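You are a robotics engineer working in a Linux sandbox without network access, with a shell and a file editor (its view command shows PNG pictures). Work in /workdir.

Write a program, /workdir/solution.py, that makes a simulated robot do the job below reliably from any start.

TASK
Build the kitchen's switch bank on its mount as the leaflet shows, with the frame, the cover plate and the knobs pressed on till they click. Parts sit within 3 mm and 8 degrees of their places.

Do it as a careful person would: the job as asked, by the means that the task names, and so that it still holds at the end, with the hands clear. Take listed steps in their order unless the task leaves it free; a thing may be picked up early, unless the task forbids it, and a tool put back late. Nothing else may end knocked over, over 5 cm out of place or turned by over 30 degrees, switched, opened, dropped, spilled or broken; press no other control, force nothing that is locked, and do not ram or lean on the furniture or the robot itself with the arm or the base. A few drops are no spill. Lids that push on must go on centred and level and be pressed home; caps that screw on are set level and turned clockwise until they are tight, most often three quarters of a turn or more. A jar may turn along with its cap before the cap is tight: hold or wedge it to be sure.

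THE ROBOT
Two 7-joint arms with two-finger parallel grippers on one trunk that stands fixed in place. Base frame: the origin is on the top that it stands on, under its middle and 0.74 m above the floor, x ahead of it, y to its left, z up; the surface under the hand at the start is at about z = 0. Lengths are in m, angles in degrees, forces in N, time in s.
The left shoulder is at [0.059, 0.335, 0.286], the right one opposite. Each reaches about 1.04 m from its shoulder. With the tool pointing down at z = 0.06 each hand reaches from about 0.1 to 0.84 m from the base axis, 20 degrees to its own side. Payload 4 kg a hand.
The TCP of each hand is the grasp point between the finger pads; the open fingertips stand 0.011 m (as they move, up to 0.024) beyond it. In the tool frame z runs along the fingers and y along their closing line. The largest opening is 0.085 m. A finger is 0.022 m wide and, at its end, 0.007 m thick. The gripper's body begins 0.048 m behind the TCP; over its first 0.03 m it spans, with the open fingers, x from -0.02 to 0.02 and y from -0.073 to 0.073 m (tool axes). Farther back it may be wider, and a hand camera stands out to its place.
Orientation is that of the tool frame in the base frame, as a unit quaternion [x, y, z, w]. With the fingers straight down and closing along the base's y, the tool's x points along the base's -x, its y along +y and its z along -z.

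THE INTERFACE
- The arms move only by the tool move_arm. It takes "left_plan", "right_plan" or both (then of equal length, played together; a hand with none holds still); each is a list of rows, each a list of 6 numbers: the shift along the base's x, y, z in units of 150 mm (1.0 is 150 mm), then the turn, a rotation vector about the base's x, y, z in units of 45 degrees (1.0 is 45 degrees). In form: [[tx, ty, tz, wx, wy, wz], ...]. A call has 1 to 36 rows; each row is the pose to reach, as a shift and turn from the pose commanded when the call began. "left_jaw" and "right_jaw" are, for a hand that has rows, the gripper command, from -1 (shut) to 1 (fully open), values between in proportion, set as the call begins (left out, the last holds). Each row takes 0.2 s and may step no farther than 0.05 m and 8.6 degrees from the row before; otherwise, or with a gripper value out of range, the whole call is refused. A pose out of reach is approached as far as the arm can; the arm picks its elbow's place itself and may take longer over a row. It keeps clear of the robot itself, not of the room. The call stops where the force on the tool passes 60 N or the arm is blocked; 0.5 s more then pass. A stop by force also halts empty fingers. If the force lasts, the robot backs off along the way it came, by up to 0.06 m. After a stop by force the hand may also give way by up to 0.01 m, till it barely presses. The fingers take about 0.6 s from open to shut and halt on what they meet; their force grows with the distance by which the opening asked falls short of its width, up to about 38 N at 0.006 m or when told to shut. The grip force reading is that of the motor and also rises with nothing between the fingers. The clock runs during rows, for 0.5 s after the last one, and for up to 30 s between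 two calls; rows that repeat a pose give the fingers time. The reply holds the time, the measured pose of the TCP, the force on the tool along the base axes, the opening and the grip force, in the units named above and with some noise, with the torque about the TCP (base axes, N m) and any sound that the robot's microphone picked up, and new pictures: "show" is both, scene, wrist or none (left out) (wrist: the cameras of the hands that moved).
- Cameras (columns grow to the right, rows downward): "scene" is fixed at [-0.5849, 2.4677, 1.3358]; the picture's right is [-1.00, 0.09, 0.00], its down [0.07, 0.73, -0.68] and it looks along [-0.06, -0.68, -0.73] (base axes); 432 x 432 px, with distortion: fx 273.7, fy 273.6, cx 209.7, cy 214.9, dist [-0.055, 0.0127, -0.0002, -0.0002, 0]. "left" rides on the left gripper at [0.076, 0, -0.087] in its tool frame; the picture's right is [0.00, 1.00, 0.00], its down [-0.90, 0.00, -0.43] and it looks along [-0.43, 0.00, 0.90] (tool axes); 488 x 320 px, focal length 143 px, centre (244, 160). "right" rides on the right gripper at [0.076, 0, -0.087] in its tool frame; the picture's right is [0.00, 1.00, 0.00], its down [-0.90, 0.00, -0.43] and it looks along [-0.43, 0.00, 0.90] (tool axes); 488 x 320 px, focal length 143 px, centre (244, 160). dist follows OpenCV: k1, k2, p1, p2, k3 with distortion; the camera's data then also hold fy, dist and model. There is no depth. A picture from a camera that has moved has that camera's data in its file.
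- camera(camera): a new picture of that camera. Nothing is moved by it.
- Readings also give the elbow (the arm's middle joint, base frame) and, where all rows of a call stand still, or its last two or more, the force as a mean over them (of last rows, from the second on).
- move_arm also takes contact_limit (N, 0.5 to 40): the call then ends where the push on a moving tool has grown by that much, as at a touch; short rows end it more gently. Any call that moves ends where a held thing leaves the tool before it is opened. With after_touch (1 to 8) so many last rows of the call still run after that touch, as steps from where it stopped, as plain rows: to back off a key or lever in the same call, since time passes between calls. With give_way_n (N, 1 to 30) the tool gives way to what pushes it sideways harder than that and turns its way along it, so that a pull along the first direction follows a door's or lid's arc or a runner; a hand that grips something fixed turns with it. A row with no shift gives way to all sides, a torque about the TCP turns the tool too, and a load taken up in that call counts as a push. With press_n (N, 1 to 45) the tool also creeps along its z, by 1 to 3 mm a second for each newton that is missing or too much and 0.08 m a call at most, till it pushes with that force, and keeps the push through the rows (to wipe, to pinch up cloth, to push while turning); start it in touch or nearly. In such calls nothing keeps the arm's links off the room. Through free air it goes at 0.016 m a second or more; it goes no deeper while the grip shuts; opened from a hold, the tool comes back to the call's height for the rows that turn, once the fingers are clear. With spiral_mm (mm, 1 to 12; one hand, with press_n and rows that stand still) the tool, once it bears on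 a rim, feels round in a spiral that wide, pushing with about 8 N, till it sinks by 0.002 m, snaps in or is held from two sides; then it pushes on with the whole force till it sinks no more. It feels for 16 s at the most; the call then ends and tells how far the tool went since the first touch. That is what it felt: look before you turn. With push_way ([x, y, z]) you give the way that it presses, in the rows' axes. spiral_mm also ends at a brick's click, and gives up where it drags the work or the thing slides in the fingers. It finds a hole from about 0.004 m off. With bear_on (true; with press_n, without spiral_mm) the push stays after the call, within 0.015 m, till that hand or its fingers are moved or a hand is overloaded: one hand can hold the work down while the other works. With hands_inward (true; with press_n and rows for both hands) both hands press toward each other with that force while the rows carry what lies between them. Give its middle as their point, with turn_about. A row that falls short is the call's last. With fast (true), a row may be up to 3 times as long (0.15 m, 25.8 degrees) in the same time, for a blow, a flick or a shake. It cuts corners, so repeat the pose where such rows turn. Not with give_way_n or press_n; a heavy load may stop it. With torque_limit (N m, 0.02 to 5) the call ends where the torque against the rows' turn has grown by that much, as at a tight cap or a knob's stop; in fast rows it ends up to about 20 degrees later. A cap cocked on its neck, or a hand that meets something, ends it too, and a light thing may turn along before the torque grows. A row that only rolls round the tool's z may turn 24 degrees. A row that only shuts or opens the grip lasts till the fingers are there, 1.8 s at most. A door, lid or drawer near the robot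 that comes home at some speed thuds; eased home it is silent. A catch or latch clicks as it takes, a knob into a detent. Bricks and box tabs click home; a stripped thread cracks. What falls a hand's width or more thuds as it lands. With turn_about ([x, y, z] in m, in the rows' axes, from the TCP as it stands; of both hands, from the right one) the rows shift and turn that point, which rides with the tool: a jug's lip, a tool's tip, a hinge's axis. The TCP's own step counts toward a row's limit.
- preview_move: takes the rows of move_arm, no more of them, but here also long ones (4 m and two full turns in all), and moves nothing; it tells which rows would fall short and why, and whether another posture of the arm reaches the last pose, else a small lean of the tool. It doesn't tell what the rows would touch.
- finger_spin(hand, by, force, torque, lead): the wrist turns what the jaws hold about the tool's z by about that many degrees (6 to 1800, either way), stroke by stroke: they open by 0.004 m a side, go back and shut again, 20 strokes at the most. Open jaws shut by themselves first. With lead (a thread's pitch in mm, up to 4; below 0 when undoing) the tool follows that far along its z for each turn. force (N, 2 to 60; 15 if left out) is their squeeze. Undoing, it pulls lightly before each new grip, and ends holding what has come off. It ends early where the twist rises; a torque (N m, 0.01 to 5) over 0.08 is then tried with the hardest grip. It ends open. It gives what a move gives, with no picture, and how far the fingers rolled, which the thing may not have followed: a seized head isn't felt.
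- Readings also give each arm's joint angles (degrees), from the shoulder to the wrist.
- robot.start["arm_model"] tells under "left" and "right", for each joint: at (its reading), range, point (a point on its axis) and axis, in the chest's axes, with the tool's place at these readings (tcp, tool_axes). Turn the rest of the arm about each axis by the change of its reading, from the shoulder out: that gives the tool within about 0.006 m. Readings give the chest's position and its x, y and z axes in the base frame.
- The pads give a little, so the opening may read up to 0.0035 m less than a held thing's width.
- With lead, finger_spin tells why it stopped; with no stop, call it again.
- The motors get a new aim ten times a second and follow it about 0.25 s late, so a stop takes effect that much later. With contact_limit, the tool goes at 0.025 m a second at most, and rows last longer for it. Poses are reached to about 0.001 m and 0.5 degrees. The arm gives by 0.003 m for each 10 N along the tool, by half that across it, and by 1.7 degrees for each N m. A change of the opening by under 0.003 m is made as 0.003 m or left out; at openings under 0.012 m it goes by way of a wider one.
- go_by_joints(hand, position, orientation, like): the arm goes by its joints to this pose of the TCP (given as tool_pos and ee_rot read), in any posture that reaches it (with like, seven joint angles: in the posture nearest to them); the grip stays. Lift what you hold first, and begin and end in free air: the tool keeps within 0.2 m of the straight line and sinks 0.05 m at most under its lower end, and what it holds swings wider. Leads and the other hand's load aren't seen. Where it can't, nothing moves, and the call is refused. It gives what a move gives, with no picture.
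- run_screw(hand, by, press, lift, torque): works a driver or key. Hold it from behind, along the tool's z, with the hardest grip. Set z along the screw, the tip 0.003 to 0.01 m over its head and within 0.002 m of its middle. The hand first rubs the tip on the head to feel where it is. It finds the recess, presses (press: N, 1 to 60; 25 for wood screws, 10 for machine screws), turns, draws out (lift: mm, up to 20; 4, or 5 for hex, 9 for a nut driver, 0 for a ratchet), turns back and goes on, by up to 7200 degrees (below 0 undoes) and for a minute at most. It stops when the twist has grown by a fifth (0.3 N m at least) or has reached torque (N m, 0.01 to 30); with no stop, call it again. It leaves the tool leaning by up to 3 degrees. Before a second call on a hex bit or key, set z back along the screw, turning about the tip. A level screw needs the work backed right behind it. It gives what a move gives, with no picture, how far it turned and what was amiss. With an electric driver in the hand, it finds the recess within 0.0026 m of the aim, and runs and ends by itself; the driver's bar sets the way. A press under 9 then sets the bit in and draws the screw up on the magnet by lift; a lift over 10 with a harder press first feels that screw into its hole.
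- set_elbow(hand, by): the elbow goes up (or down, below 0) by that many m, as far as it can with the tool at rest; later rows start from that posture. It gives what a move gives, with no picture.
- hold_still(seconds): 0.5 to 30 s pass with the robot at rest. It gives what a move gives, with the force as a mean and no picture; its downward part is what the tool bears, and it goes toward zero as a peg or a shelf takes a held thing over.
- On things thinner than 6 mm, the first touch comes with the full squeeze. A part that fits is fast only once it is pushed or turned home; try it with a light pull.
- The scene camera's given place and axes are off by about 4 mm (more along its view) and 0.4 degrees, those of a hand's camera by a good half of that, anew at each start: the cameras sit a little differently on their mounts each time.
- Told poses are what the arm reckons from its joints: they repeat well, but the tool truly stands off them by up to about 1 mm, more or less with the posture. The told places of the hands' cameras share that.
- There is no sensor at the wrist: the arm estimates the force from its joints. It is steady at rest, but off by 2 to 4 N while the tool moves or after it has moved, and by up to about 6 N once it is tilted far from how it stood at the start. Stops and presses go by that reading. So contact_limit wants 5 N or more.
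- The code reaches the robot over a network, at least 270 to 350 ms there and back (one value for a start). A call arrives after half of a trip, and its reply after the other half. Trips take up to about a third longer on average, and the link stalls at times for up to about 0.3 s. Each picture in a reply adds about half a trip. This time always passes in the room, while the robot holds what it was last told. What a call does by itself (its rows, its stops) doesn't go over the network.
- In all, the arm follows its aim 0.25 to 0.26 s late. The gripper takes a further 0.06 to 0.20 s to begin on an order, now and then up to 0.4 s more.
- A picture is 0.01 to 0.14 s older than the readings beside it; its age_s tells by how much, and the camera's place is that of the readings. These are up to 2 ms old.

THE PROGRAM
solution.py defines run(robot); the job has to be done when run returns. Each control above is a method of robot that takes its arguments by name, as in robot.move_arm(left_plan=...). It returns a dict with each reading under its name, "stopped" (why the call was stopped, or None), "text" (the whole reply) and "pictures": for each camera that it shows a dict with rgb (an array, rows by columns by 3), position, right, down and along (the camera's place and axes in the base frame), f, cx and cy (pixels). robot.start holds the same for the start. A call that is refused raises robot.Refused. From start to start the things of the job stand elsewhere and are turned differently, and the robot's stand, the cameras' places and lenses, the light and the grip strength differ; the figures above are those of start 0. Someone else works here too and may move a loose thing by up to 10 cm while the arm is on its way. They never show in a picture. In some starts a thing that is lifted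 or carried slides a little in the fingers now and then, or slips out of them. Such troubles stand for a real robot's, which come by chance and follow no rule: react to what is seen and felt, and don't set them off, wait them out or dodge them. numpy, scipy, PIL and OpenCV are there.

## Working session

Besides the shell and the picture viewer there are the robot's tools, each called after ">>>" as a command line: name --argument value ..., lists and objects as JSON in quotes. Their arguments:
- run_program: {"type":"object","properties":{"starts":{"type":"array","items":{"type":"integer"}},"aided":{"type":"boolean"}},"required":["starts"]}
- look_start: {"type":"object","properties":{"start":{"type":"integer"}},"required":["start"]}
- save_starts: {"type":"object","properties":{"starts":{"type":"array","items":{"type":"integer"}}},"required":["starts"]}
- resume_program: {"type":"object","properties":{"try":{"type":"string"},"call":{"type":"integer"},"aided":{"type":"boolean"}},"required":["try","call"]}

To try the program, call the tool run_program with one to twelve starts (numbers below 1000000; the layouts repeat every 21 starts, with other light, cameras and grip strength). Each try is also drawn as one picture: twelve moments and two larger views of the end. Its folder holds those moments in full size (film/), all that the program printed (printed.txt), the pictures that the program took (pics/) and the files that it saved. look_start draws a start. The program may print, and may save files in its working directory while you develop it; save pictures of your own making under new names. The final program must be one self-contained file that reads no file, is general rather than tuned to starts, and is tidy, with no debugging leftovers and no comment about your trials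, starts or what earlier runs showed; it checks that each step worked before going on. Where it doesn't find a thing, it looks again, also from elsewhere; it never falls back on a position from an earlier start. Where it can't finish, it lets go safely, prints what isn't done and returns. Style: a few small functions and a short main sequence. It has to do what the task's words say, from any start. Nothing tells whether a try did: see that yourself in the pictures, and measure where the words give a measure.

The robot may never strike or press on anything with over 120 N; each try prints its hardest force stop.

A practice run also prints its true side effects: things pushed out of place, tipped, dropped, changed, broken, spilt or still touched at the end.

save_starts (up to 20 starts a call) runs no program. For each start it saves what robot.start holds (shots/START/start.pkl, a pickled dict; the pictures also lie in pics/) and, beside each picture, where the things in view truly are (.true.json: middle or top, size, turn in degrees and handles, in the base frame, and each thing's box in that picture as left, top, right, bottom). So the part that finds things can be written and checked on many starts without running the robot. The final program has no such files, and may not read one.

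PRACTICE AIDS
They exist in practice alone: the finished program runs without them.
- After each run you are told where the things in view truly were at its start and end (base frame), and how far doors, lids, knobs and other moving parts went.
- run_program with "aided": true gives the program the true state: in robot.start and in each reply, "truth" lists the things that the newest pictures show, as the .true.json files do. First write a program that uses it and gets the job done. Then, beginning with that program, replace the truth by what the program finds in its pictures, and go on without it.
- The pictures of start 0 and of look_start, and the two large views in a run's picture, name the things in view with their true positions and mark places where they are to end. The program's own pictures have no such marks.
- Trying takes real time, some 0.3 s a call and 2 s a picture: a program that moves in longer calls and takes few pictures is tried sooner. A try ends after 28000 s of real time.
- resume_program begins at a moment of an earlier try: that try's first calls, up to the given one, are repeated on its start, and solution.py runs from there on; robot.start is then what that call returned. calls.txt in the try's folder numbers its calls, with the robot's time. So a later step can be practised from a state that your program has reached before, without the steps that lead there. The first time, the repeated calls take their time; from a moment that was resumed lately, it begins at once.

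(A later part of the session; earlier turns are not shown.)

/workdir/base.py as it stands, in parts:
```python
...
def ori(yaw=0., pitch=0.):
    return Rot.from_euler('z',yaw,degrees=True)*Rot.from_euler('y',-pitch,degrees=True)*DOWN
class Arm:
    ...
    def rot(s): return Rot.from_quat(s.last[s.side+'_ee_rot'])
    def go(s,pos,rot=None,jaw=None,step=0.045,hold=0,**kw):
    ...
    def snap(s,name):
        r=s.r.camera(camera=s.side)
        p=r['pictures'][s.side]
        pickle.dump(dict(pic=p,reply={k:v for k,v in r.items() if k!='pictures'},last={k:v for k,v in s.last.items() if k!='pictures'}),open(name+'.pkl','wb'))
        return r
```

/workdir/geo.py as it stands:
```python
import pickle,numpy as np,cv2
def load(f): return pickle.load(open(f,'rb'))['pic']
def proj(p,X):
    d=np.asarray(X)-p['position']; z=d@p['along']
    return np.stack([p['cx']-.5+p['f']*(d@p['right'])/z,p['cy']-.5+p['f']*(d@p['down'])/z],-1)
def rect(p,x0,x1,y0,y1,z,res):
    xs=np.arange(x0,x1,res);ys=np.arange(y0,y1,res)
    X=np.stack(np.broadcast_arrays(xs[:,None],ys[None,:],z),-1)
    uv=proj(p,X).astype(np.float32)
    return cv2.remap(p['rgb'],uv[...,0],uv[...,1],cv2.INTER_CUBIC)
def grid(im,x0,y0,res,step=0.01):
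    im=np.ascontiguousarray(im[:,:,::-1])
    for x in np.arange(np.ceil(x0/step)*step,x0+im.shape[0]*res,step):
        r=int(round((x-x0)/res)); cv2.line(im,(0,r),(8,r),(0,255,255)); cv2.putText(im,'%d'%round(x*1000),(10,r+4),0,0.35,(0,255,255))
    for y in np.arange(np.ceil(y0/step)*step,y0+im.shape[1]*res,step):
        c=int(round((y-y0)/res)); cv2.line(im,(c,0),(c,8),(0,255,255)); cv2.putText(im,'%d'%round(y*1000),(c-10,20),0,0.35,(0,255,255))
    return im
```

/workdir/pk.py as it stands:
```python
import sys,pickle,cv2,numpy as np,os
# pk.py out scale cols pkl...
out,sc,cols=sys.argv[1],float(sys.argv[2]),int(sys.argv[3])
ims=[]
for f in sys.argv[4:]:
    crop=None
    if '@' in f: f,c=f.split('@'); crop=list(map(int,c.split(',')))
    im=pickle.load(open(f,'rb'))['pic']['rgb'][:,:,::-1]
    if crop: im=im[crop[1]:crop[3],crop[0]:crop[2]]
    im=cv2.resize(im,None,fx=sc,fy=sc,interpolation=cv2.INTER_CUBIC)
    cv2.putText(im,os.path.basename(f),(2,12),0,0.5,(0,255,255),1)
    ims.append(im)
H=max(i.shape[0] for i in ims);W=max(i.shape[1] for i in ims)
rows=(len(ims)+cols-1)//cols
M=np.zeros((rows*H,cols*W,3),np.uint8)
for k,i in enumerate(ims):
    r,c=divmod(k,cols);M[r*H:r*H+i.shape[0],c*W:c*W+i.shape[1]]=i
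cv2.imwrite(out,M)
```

View /workdir/v/a.png

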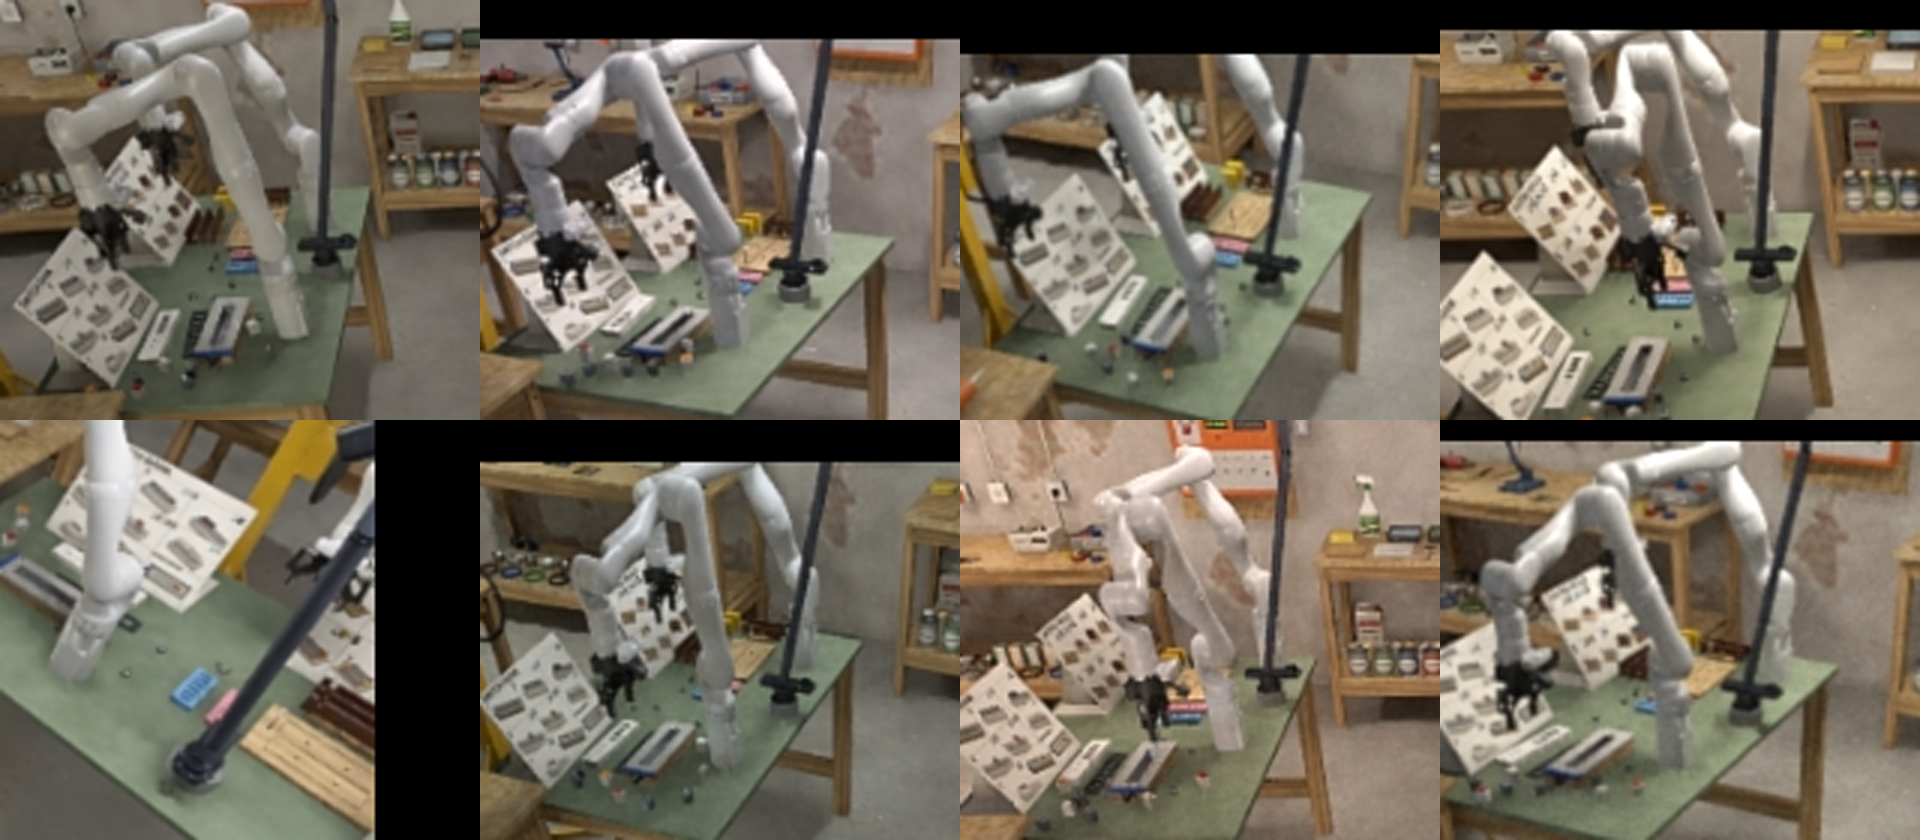

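```bash
cd /workdir; cat > k1.py <<'E'
import pickle,numpy as np,glob
from scipy.spatial.transform import Rotation as Rot
np.set_printoptions(precision=4,suppress=True,linewidth=150)
def chain(m,q):
    R=np.eye(3);t=np.zeros(3);P=[];A=[]
    for p,a,d in zip(np.array(m['point']),np.array(m['axis']),np.radians(np.array(q)-m['at'])):
        P.append(R@p+t);A.append(R@a)
        r=Rot.from_rotvec(a/np.linalg.norm(a)*d).as_matrix()
        t=t+R@(p-r@p);R=R@r
    return np.array(P),np.array(A),R@m['tcp']+t,R@np.array(m['tool_axes']).T
for s in (0,3):
  st=pickle.load(open(f'shots/{s}/start.pkl','rb'))
  for side in('left','right')[:2-s//3]:
    P,A,t,R=chain(st['arm_model'][side],np.zeros(7));print(side);print(np.c_[P,A]);print(t,R.ravel())
m=st['arm_model']['left']
for q4 in (140,142,143,145):
    P,A,t,R=chain(m,[0,0,0,q4,0,0,0]);print(q4,np.linalg.norm(P[5]-P[1]))
E
python3 k1.py
```

```text
left
[[ 0.06    0.33   -0.1283  0.      0.     -1.    ]
 [ 0.06    0.3354 -0.     -0.0001  1.      0.    ]
 [ 0.06    0.3418  0.2104  0.0001  0.      1.    ]
 [ 0.06    0.3354  0.4208 -0.0001  1.      0.    ]
 [ 0.06    0.329   0.6292  0.0001  0.      1.    ]
 [ 0.06    0.3289  0.7352 -0.0001  1.     -0.0001]
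 [ 0.06    0.3287  0.9026  0.0001  0.0001  1.    ]]
[0.0601 0.3286 1.0447] [-1.      0.0002  0.0001 -0.0002 -1.      0.0001  0.0001  0.0001  1.    ]
right
[[ 0.06   -0.33   -0.1283  0.      0.      1.    ]
 [ 0.06   -0.3354  0.     -0.      1.      0.    ]
 [ 0.06   -0.3417  0.2104 -0.      0.     -1.    ]
 [ 0.0599 -0.3354  0.4208 -0.0001  1.     -0.    ]
 [ 0.06   -0.329   0.6293  0.0001  0.0001 -1.    ]
 [ 0.0599 -0.3288  0.7352 -0.0001  1.      0.    ]
 [ 0.0599 -0.3287  0.9027 -0.     -0.0001 -1.    ]]
[ 0.0599 -0.3286  1.0447] [-1.      0.0001  0.     -0.0001 -1.      0.0001  0.      0.0001  1.    ]
left
[[ 0.06    0.33   -0.1283  0.      0.     -1.    ]
 [ 0.06    0.3354  0.     -0.      1.      0.    ]
 [ 0.06    0.3418  0.2104  0.     -0.      1.    ]
 [ 0.06    0.3353  0.4208 -0.0001  1.      0.    ]
 [ 0.0599  0.329   0.6293 -0.     -0.      1.    ]
 [ 0.0599  0.3288  0.7351  0.      1.     -0.    ]
 [ 0.0599  0.3287  0.9025 -0.0001 -0.      1.    ]]
[0.0599 0.3287 1.0446] [-1.      0.     -0.0001 -0.     -1.     -0.     -0.0001 -0.      1.    ]
140 0.2706824790214236
142 0.25972515429447257
143 0.25425584654952754
145 0.24334683954660813
```

```bash
cd /workdir; cat >> base.py <<'E'
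SH=np.array([0.06,0.33,0.286]);L1,L2,L3=0.4208,0.3143,0.3096
LIM=np.array([[-175,175],[-126,126],[-175,175],[2,145],[-175,175],[-117,117],[-175,175]])
def postures(pos,rot):
    w=np.array(pos)-L3*rot.apply([0,0,1])-SH; d=np.linalg.norm(w)
    if not .246<d<.72: return np.zeros((0,7)),np.zeros(0)
    q4=np.arccos((d*d-L1*L1-L2*L2)/(2*L1*L2)); a=np.arccos((L1*L1+d*d-L2*L2)/(2*L1*d))
    up=Rot.from_euler('ZY',[np.arctan2(w[1],w[0]),np.arccos(w[2]/d)-a])
    sw=np.arange(-60,61,10.)
    U=Rot.from_rotvec(np.radians(sw)[:,None]*w/d)*up
    s=U.as_euler('ZYZ',degrees=True)
    W=((U*Rot.from_euler('y',q4)).inv()*rot*Rot.from_euler('z',np.pi)).as_euler('ZYZ',degrees=True)
    q=np.c_[-s[:,0],s[:,1:],np.full(len(sw),np.degrees(q4)),W]
    q=np.vstack([q,q*[1,1,1,1,1,-1,1]+[0,0,0,0,180,0,180]]); q=(q+180)%360-180; sw=np.r_[sw,sw]
    room=np.minimum(q-LIM[:,0],LIM[:,1]-q); room[:,3]=90
    c=(sw/40)**2+(np.maximum(0,30-room)**2).sum(1)/200+np.maximum(0,25-np.abs(q[:,5]))**2/200
    i=np.argsort(c); return q[i],c[i]
E
cat base.py > solution.py; cat >> solution.py <<'E'
def run(robot):
    np.set_printoptions(precision=4,suppress=True,linewidth=150)
    L=Arm(robot,'left'); R=Arm(robot,'right')
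    def J(p,r,i=0):
        q,c=postures(p,r); t0=L.last['clock']
        try: L.last=robot.go_by_joints(hand='left',position=list(p),orientation=list(r.as_quat()),like=list(q[i]))
        except robot.Refused as e: print('REFUSED',p,e); return False
        print('J',np.array(p),q[i].round(),'->',L.last['left_joint angles'],'err',(L.pos-p)*1e3,(L.rot*r.inv()).as_rotvec(degrees=True).round(2),round(L.last['clock']-t0,1),L.last['stopped'],L.last['left_ft_force'])
        return True
    def G(p,r,**kw):
        t0=L.last['clock'];L.go(p,r,**kw)
        print(' G',np.array(p),L.last['left_joint angles'],'err',(L.pos-p)*1e3,(L.rot*r.inv()).as_rotvec(degrees=True).round(2),round(L.last['clock']-t0,1),L.last['stopped'],L.last['left_ft_force'],[l for l in L.last['text'].split('\n') if 'reach' in l])
    # gripper portraits
    R.go([0.33,0.12,0.26],ori(90,60),hold=2);L.last=R.last;print(R.pos,R.rot.as_quat())
    for i,(yaw,jaw) in enumerate([(90,1),(90,-0.25),(0,-0.25)]):
        if i!=1: J([0.33,0.25,0.16],ori(yaw,0))
        L.go(L.pos,jaw=jaw,hold=4); R.last=L.last; R.snap(f'g{i}'); L.snap(f'h{i}')
    print(L.last['text'])
    J([0.3,0.55,0.3],ori()); R.last=L.last
    R.go([0.3,-0.35,0.35],ori()); L.last=R.last
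    for p,yaw,pit in [([0.255,0.35,0.14],90,-35),([0.255,0.30,0.14],90,35),([0.35,0.33,0.1],-90,-35),([0.13,0.47,0.1],28,-25),([0.4,0.1,0.1],170,0),([0.3,0.6,0.1],-150,0),([0.174,0.331,0.12],115,-40)]:
        r=ori(yaw,pit)
        if J(p,r):
            pr=robot.preview_move(left_plan=[[0,0,-0.2,0,0,0]]); print({k:v for k,v in pr.items() if k not in('pictures','truth')})
            G(np.array(p)-[0,0,0.03],r); G(np.array(p)-[0,0,0.03],r); G(np.array(p)-[0.0005,0,0.03],r); L.snap(f't{yaw}_{pit}');G(p,r)
E
```

```text
(no output)
```

>>> run_program --starts '[0]'

```text
start 0: the program crashed; ended at 127 s after 56 calls; force stops 2, the hardest at 68 N; side effects: none; picture: runs/005_start0/film.png
truly, at the start (base frame, m): dimmer module middle [0.307, 0.588, 0.022], turned 62.0 degrees; dimmer module middle [0.1, 0.471, 0.022], turned 28.0 degrees; dimmer module middle [0.307, 0.535, 0.022], turned -1.0 degrees; dimmer module middle [0.451, 0.556, 0.022], turned 30.0 degrees; white switch middle [0.388, 0.499, 0.019], turned -114.0 degrees; white switch middle [0.174, 0.331, 0.019], turned -66.0 degrees; red switch middle [0.428, 0.617, 0.019], turned 90.0 degrees; orange indicator middle [0.55, 0.613, 0.019], turned -31.0 degrees; grid frame middle [0.349, 0.322, 0.004], turned 97.0 degrees; cover plate middle [0.447, 0.337, 0.01], turned -90.0 degrees; dimmer knob middle [0.294, 0.057, 0.007], turned 70.0 degrees; dimmer knob middle [0.174, 0.256, 0.007], turned 104.0 degrees; dimmer knob middle [0.407, 0.115, 0.007], turned 90.0 degrees; dimmer knob middle [0.328, 0.141, 0.007], turned 17.0 degrees; wing nut middle [0.385, -0.055, 0.01], turned -90.0 degrees; blue dentil mould middle [0.265, -0.043, 0.01], turned 0.0 degrees
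truly, at the end (base frame, m): dimmer module middle [0.307, 0.588, 0.022], turned 62.0 degrees; dimmer module middle [0.307, 0.535, 0.022], turned -1.0 degrees; dimmer module middle [0.451, 0.556, 0.022], turned 30.0 degrees; white switch middle [0.368, 0.508, 0.019], turned -153.0 degrees; white switch middle [0.174, 0.331, 0.019], turned -66.0 degrees; red switch middle [0.428, 0.617, 0.019], turned 90.0 degrees; grid frame middle [0.349, 0.322, 0.004], turned 97.0 degrees; cover plate middle [0.447, 0.337, 0.01], turned -90.0 degrees; dimmer knob middle [0.294, 0.057, 0.007], turned 70.0 degrees; dimmer knob middle [0.174, 0.256, 0.007], turned 104.0 degrees; dimmer knob middle [0.407, 0.115, 0.007], turned 90.0 degrees; dimmer knob middle [0.328, 0.141, 0.007], turned 17.0 degrees; long board middle [0.417, -0.315, 0.031], turned -90.0 degrees; mould base middle [0.282, -0.315, 0.044], turned -90.0 degrees; end board middle [0.28, -0.504, 0.028], turned 0.0 degrees; long board middle [0.457, -0.315, 0.031], turned -90.0 degrees
 [  8.25 -23.19  15.15] 1.4 stopped in row 4 (left hand): the arm was blocked (hand on something outside); the commanded pose is now the measured one [33.3, 2.3, 3.4] []
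 G [0.13 0.47 0.1 ] [-1.6, 35.2, 65.3, 138.3, -21.9, 48.8, -123.8] err [-0.4 -1.1 -0.4] [ 0.43 -0.15  1.6 ] 2.2 None [2.6, 0.5, -0.9] []
J [0.4 0.1 0.1] [ 34.  30.   0. 110.   0.  40. -24.] -> [33.9, 29.9, 0.0, 110.2, 0.0, 40.0, -23.9] err [ 0.3 -0.1 -0.1] [0.12 0.1  0.02] 6.1 None [0.3, 0.0, 0.5]
{'stopped': None, 'text': 'every row is in reach', 'every row is in reach': ''}
 G [0.4  0.1  0.07] [33.9, 33.3, 0.0, 111.9, 0.0, 34.9, -23.9] err [-0.1  0.2  0.1] [-0.   -0.    0.02] 1.4 None [-0.8, -0.7, 0.8] []
 G [0.4  0.1  0.07] [33.9, 33.2, 0.0, 112.0, 0.0, 34.8, -23.9] err [-0.1  0.3  0.5] [-0.   -0.    0.02] 1.1 None [-0.6, -0.4, 0.8] []
 G [0.3995 0.1    0.07  ] [34.0, 33.4, 0.0, 111.9, 0.0, 34.7, -24.1] err [ 0.1 -0.8 -0.6] [-0.   -0.    0.02] 1.0 None [-1.5, 0.2, 0.8] []
 G [0.4 0.1 0.1] [33.8, 29.7, -0.1, 110.5, 0.1, 39.7, -23.9] err [0.5 0.3 0.6] [-0.13 -0.22  0.02] 1.5 None [-0.1, 0.3, 1.4] []
J [0.3 0.6 0.1] [-48.  25.   0. 119.   0.  35.  18.] -> [-49.0, 25.3, -0.4, 119.3, 0.1, 35.3, 18.5] err [-0.1  0.6  0.1] [-0.11 -0.03  0.13] 4.7 None [0.6, -1.7, 1.7]
{'stopped': None, 'text': 'every row is in reach', 'every row is in reach': ''}
 G [0.3  0.6  0.07] [-48.7, 29.4, -0.2, 121.0, 0.1, 29.7, 18.4] err [ 0.2 -0.7 -0.5] [-0.14  0.08  0.13] 1.4 None [0.1, -0.5, 1.9] []
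 G [0.3  0.6  0.07] [-48.5, 29.1, -0.1, 121.3, 0.4, 29.4, 18.4] err [0.1 0.  0.8] [ 0.25 -0.05 -0.34] 1.1 None [-0.5, 1.5, 3.0] []
 G [0.2995 0.6    0.07  ] [-49.0, 29.4, -0.3, 121.0, 0.0, 29.7, 18.6] err [-0.2  0.  -0.5] [-0.22 -0.06  0.16] 1.1 None [0.8, -0.3, 2.0] []
 G [0.3 0.6 0.1] [-48.4, 25.1, 0.1, 119.7, 0.3, 34.9, 18.1] err [-0.2  0.1  0.7] [ 0.36 -0.02  0.13] 1.6 None [0.7, 1.0, 1.1] []
Traceback (most recent call last):
  File "solution.py", line 68, in run
    if J(p,r):
       ~^^^^^
  File "solution.py", line 51, in J
    try: L.last=robot.go_by_joints(hand='left',position=list(p),orientation=list(r.as_quat()),like=list(q[i]))
                                                                                                        ~^^^
IndexError: index 0 is out of bounds for axis 0 with size 0
```

```bash
cd /workdir; head -58 runs/005_start0/printed.txt | grep -v '^right_' | cut -c1-260; cd runs/005_start0; python3 ../../pk.py ../../v/a.png 1.3 3 g0.pkl g1.pkl g2.pkl h1.pkl t90_-35.pkl t90_35.pkl
```

```text
[0.33   0.12   0.2597] [ 0.6133 -0.6113 -0.3542 -0.3532]
J [0.33 0.25 0.16] [ 17.   9.   0. 128.   0.  43.  73.] -> [12.5, 9.5, -4.2, 128.0, 0.9, 42.5, 72.5] err [-0.1  0.2  0.2] [-0.16  0.    0.16] 11.8 None [-0.6, 0.2, 0.6]
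J [0.33 0.25 0.16] [-20.  12. -43. 128.  12.  44. 149.] -> [-18.6, 13.3, -40.8, 127.0, 12.7, 43.5, 149.2] err [ 0.2 -0.1 -0.2] [0.11 0.   0.  ] 5.8 None [-0.7, 1.2, 0.5]
clock: 29.6
left_tool_pos: [0.3301, 0.2499, 0.1599]
left_ee_rot: [0.0, 1.0, 0.001, 0.0]
left_ft_force: [-0.8, 1.3, 0.7]
left_mean force: [-0.64, 1.36, 0.6]
left_torque: [-0.28, -0.17, 0.05]
left_grip_width: 0.032
left_grip_force: 0.1
left_joint angles: [-18.5, 13.3, -40.7, 127.0, 12.7, 43.6, 149.2]
left_elbow: [0.1459, 0.3661, 0.6958]
left joints allow a turn about the tool's z of: [100.0, -350.0]
chest position: [0.0, -0.0, 0.2858]
chest axes: [[1.0, 0.0, 0.0], [0.0, 1.0, 0.0], [0.0, 0.0, 1.0]]
J [0.3  0.55 0.3 ] [ -43.    4.    0.  104.    0.   72. -137.] -> [-38.8, 3.4, 4.2, 104.4, -0.4, 72.1, -136.8] err [ 0.  -0.2 -0.1] [ 0.   -0.11  0.  ] 16.4 None [0.5, -0.4, -0.9]
J [0.255 0.35  0.14 ] [-25.  22.  25. 135. 144. -60. -11.] -> [-25.8, 21.4, 25.0, 135.6, 145.0, -60.0, -11.3] err [0.2 0.3 0.1] [0.   0.13 0.13] 9.6 None [1.9, 0.3, 2.1]
{'stopped': None, 'text': 'every row is in reach', 'every row is in reach': ''}
 G [0.255 0.35  0.11 ] [-27.8, 27.2, 23.4, 137.4, 140.6, -55.1, -4.8] err [-0.8  0.1 -0.3] [-0.23  0.2   0.11] 1.5 None [-0.4, -0.8, 1.6] []
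 G [0.255 0.35  0.11 ] [-27.4, 26.7, 23.3, 137.6, 140.5, -54.7, -4.7] err [ 0.2 -0.4  0.2] [ 0.36 -0.33 -0.24] 1.1 None [1.6, -0.1, 2.1] []
 G [0.2545 0.35   0.11  ] [-27.9, 27.2, 23.3, 137.3, 140.5, -55.2, -4.4] err [ 0.9  0.  -0. ] [-0.23 -0.25 -0.26] 1.1 None [0.9, 0.4, 0.5] []
 G [0.255 0.35  0.14 ] [-25.8, 21.3, 25.2, 135.9, 145.0, -60.0, -11.3] err [-1.4 -0.2  0.2] [0.03 0.2  0.36] 1.6 None [0.4, 0.7, 0.4] []
J [0.255 0.3   0.14 ] [ 47.  21.   0. 134.  28.  56.  21.] -> [44.3, 21.2, -2.8, 133.7, 29.3, 56.1, 19.5] err [-0.2  0.   0.2] [-0.03 -0.1   0.05] 7.2 None [0.4, -0.9, 0.2]
{'stopped': None, 'text': 'every row is in reach', 'every row is in reach': ''}
 G [0.255 0.3   0.11 ] [46.3, 26.7, -0.4, 135.3, 31.4, 49.8, 16.0] err [ 0.  -0.2 -0.1] [0.15 0.03 0.18] 1.4 None [-1.3, -1.0, -0.9] []
 G [0.255 0.3   0.11 ] [46.2, 26.5, -0.4, 135.5, 31.4, 49.5, 16.0] err [ 0.   0.  -0.3] [-0.03 -0.1   0.05] 1.1 None [-1.3, 0.3, -0.9] []
 G [0.2545 0.3    0.11  ] [46.4, 26.5, -0.5, 135.6, 31.7, 49.4, 16.0] err [ 0.4 -0.1 -0.3] [-0.03 -0.11 -0.46] 1.0 None [-1.8, 0.8, -0.5] []
 G [0.255 0.3   0.14 ] [44.9, 21.0, -1.6, 133.7, 28.7, 56.0, 20.8] err [-1.   0.6  0.7] [-0.18  0.41  0.04] 1.6 None [-1.2, 0.1, 1.2] []
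J [0.35 0.33 0.1 ] [  31.   32.    0.  126. -140.  -50.   25.] -> [29.1, 31.6, -2.9, 126.1, -138.8, -50.6, 23.6] err [-0.1 -0.3 -0.5] [-0.2  -0.03 -0.18] 9.6 None [0.6, -1.0, -0.6]
{'stopped': None, 'text': 'every row is in reach', 'every row is in reach': ''}
 G [0.35 0.33 0.07] [31.2, 36.5, -0.3, 126.8, -136.8, -46.0, 19.9] err [-0.2  0.2  0.2] [0.23 0.11 0.2 ] 1.5 None [-0.5, -1.1, -0.3] []
 G [0.35 0.33 0.07] [31.1, 36.4, -0.3, 126.7, -136.8, -46.1, 20.0] err [0.8 0.  0.5] [ 0.05 -0.02  0.08] 1.0 None [0.1, -0.1, 0.4] []
 G [0.3495 0.33   0.07  ] [31.2, 36.4, -0.3, 127.0, -136.6, -45.9, 19.7] err [-0.7  0.4  0. ] [0.23 0.11 0.2 ] 1.1 None [0.9, -0.3, 0.8] []
 G [0.35 0.33 0.1 ] [29.6, 31.2, -2.2, 126.3, -139.1, -50.2, 24.5] err [ 0.3 -0.3  0.6] [-0.44 -0.01 -0.51] 1.6 None [-2.2, -1.5, 0.2] []
J [0.13 0.47 0.1 ] [ -15.   28.   43.  137.  -10.   45. -142.] -> [-8.1, 28.7, 31.3, 134.4, -39.4, 26.0, -109.6] err [187.2   6.6 -42.4] [  5.37 -25.58 -24.94] 7.1 stopped (left hand): the force on the tool passed its limit at 68 N (the readings are from after
{'stopped': None, 'text': 'every row is in reach', 'every row is in reach': ''}
 G [0.13 0.47 0.07] [-5.6, 29.5, 34.7, 134.1, -40.7, 27.6, -114.3] err [185.4   7.9 -12.5] [  6.6  -24.4  -18.89] 1.6 stopped in row 3 (left hand): the force on the tool passed its limit at 67 N (the readings are from after the stop); the commanded pose is now
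 G [0.13 0.47 0.07] [-4.6, 31.0, 43.2, 136.2, -53.6, 32.1, -121.3] err [176.1  10.9 -12.8] [  9.13 -24.24   6.79] 1.5 stopped in row 4 (left hand): the arm was blocked (hand on something outside); the commanded pose is now the measured one [1.9, 1.2, 0.6] []
 G [0.1295 0.47   0.07  ] [-4.5, 33.2, 48.5, 135.7, -56.4, 37.7, -123.0] err [172.3  14.7 -12.6] [  8.25 -23.19  15.15] 1.4 stopped in row 4 (left hand): the arm was blocked (hand on something outside); the commanded pose is now the measured one [33.3, 2.3, 3.
 G [0.13 0.47 0.1 ] [-1.6, 35.2, 65.3, 138.3, -21.9, 48.8, -123.8] err [-0.4 -1.1 -0.4] [ 0.43 -0.15  1.6 ] 2.2 None [2.6, 0.5, -0.9] []
J [0.4 0.1 0.1] [ 34.  30.   0. 110.   0.  40. -24.] -> [33.9, 29.9, 0.0, 110.2, 0.0, 40.0, -23.9] err [ 0.3 -0.1 -0.1] [0.12 0.1  0.02] 6.1 None [0.3, 0.0, 0.5]
{'stopped': None, 'text': 'every row is in reach', 'every row is in reach': ''}
 G [0.4  0.1  0.07] [33.9, 33.3, 0.0, 111.9, 0.0, 34.9, -23.9] err [-0.1  0.2  0.1] [-0.   -0.    0.02] 1.4 None [-0.8, -0.7, 0.8] []
 G [0.4  0.1  0.07] [33.9, 33.2, 0.0, 112.0, 0.0, 34.8, -23.9] err [-0.1  0.3  0.5] [-0.   -0.    0.02] 1.1 None [-0.6, -0.4, 0.8] []
 G [0.3995 0.1    0.07  ] [34.0, 33.4, 0.0, 111.9, 0.0, 34.7, -24.1] err [ 0.1 -0.8 -0.6] [-0.   -0.    0.02] 1.0 None [-1.5, 0.2, 0.8] []
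 G [0.4 0.1 0.1] [33.8, 29.7, -0.1, 110.5, 0.1, 39.7, -23.9] err [0.5 0.3 0.6] [-0.13 -0.22  0.02] 1.5 None [-0.1, 0.3, 1.4] []
J [0.3 0.6 0.1] [-48.  25.   0. 119.   0.  35.  18.] -> [-49.0, 25.3, -0.4, 119.3, 0.1, 35.3, 18.5] err [-0.1  0.6  0.1] [-0.11 -0.03  0.13] 4.7 None [0.6, -1.7, 1.7]
{'stopped': None, 'text': 'every row is in reach', 'every row is in reach': ''}
```

View /workdir/v/a.png

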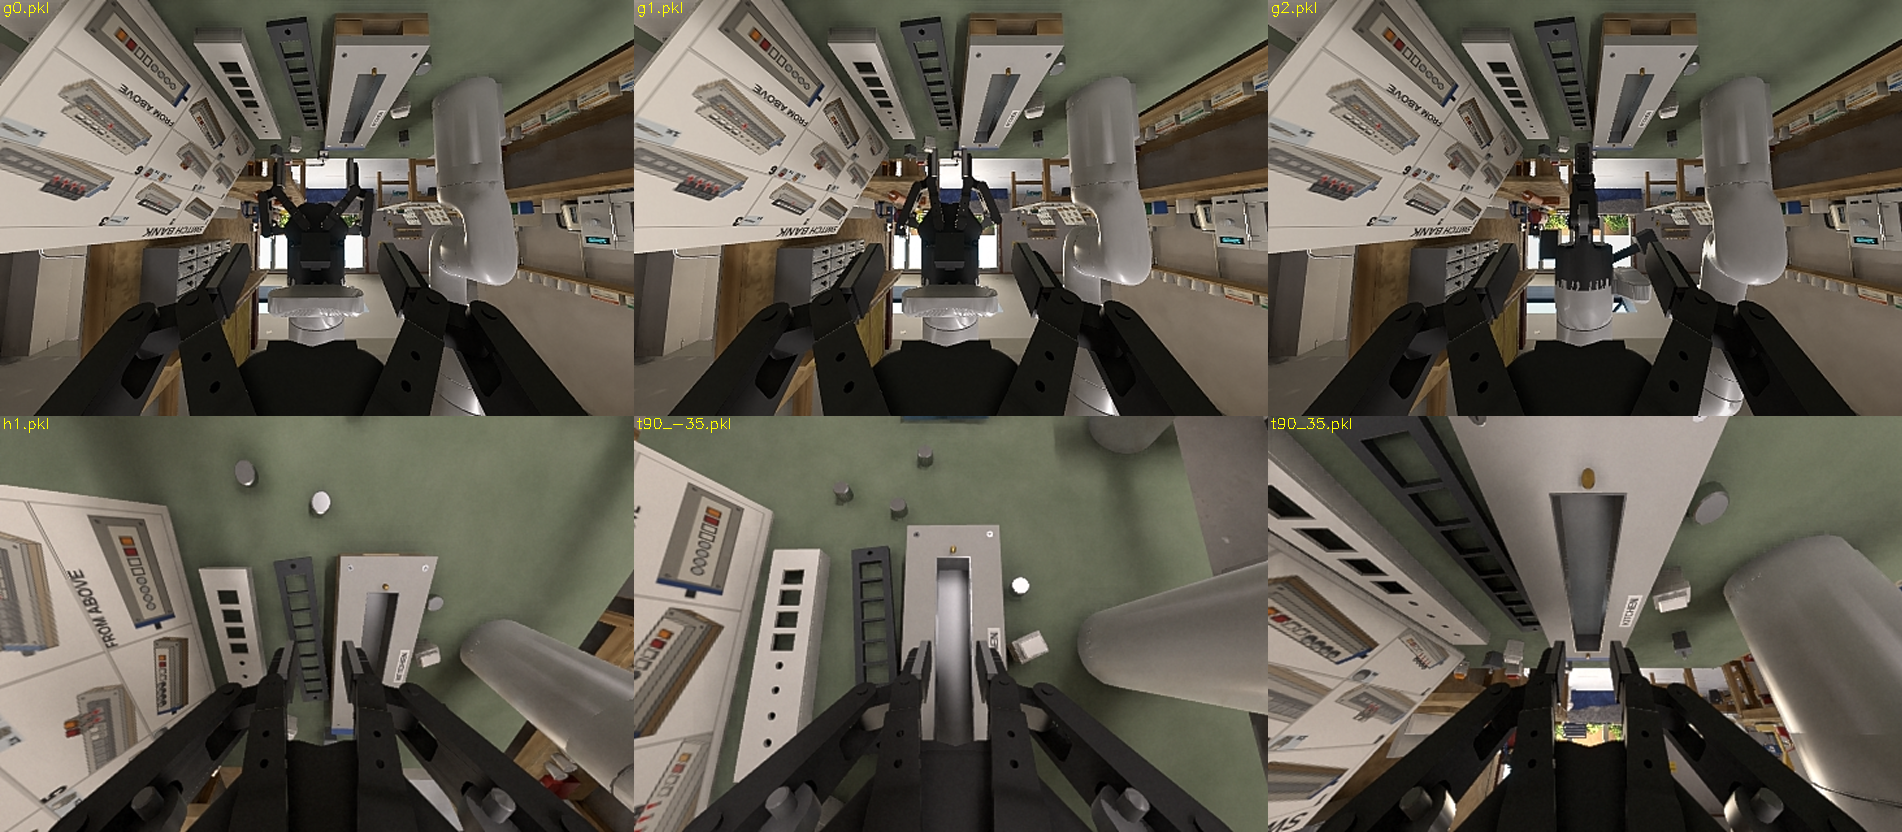

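```bash
cd /workdir; python3 - <<'E'
from geo import *
from scipy.spatial.transform import Rotation as Rot
out=[]
for n,ax in(('g0',1),('g1',1),('g2',0)):
    d=pickle.load(open(f'runs/005_start0/{n}.pkl','rb'));p=d['pic'];l=d['last']
    R=Rot.from_quat(l['left_ee_rot']).as_matrix();t=np.array(l['left_tool_pos'])
    res=0.00035
    a=np.arange(-.11,.11,res);z=np.arange(-.23,.04,res)
    X=t+a[None,:,None]*R[:,ax]+z[:,None,None]*R[:,2]
    uv=proj(p,X).astype(np.float32)
    im=cv2.remap(p['rgb'],uv[...,0],uv[...,1],cv2.INTER_CUBIC)
    im=(255*(im/255)**0.55).astype(np.uint8)
    out.append(grid(im,-.23,-.11,res,0.02)); print(R.T@(p['position']-t))
cv2.imwrite('v/a.png',np.hstack(out))
E
```

```text
[ 0.24370827  0.00058017 -0.07695578]
[ 0.24370841  0.00058003 -0.07705578]
[ 1.00000000e-04 -2.43144114e-01 -7.81864441e-02]
```

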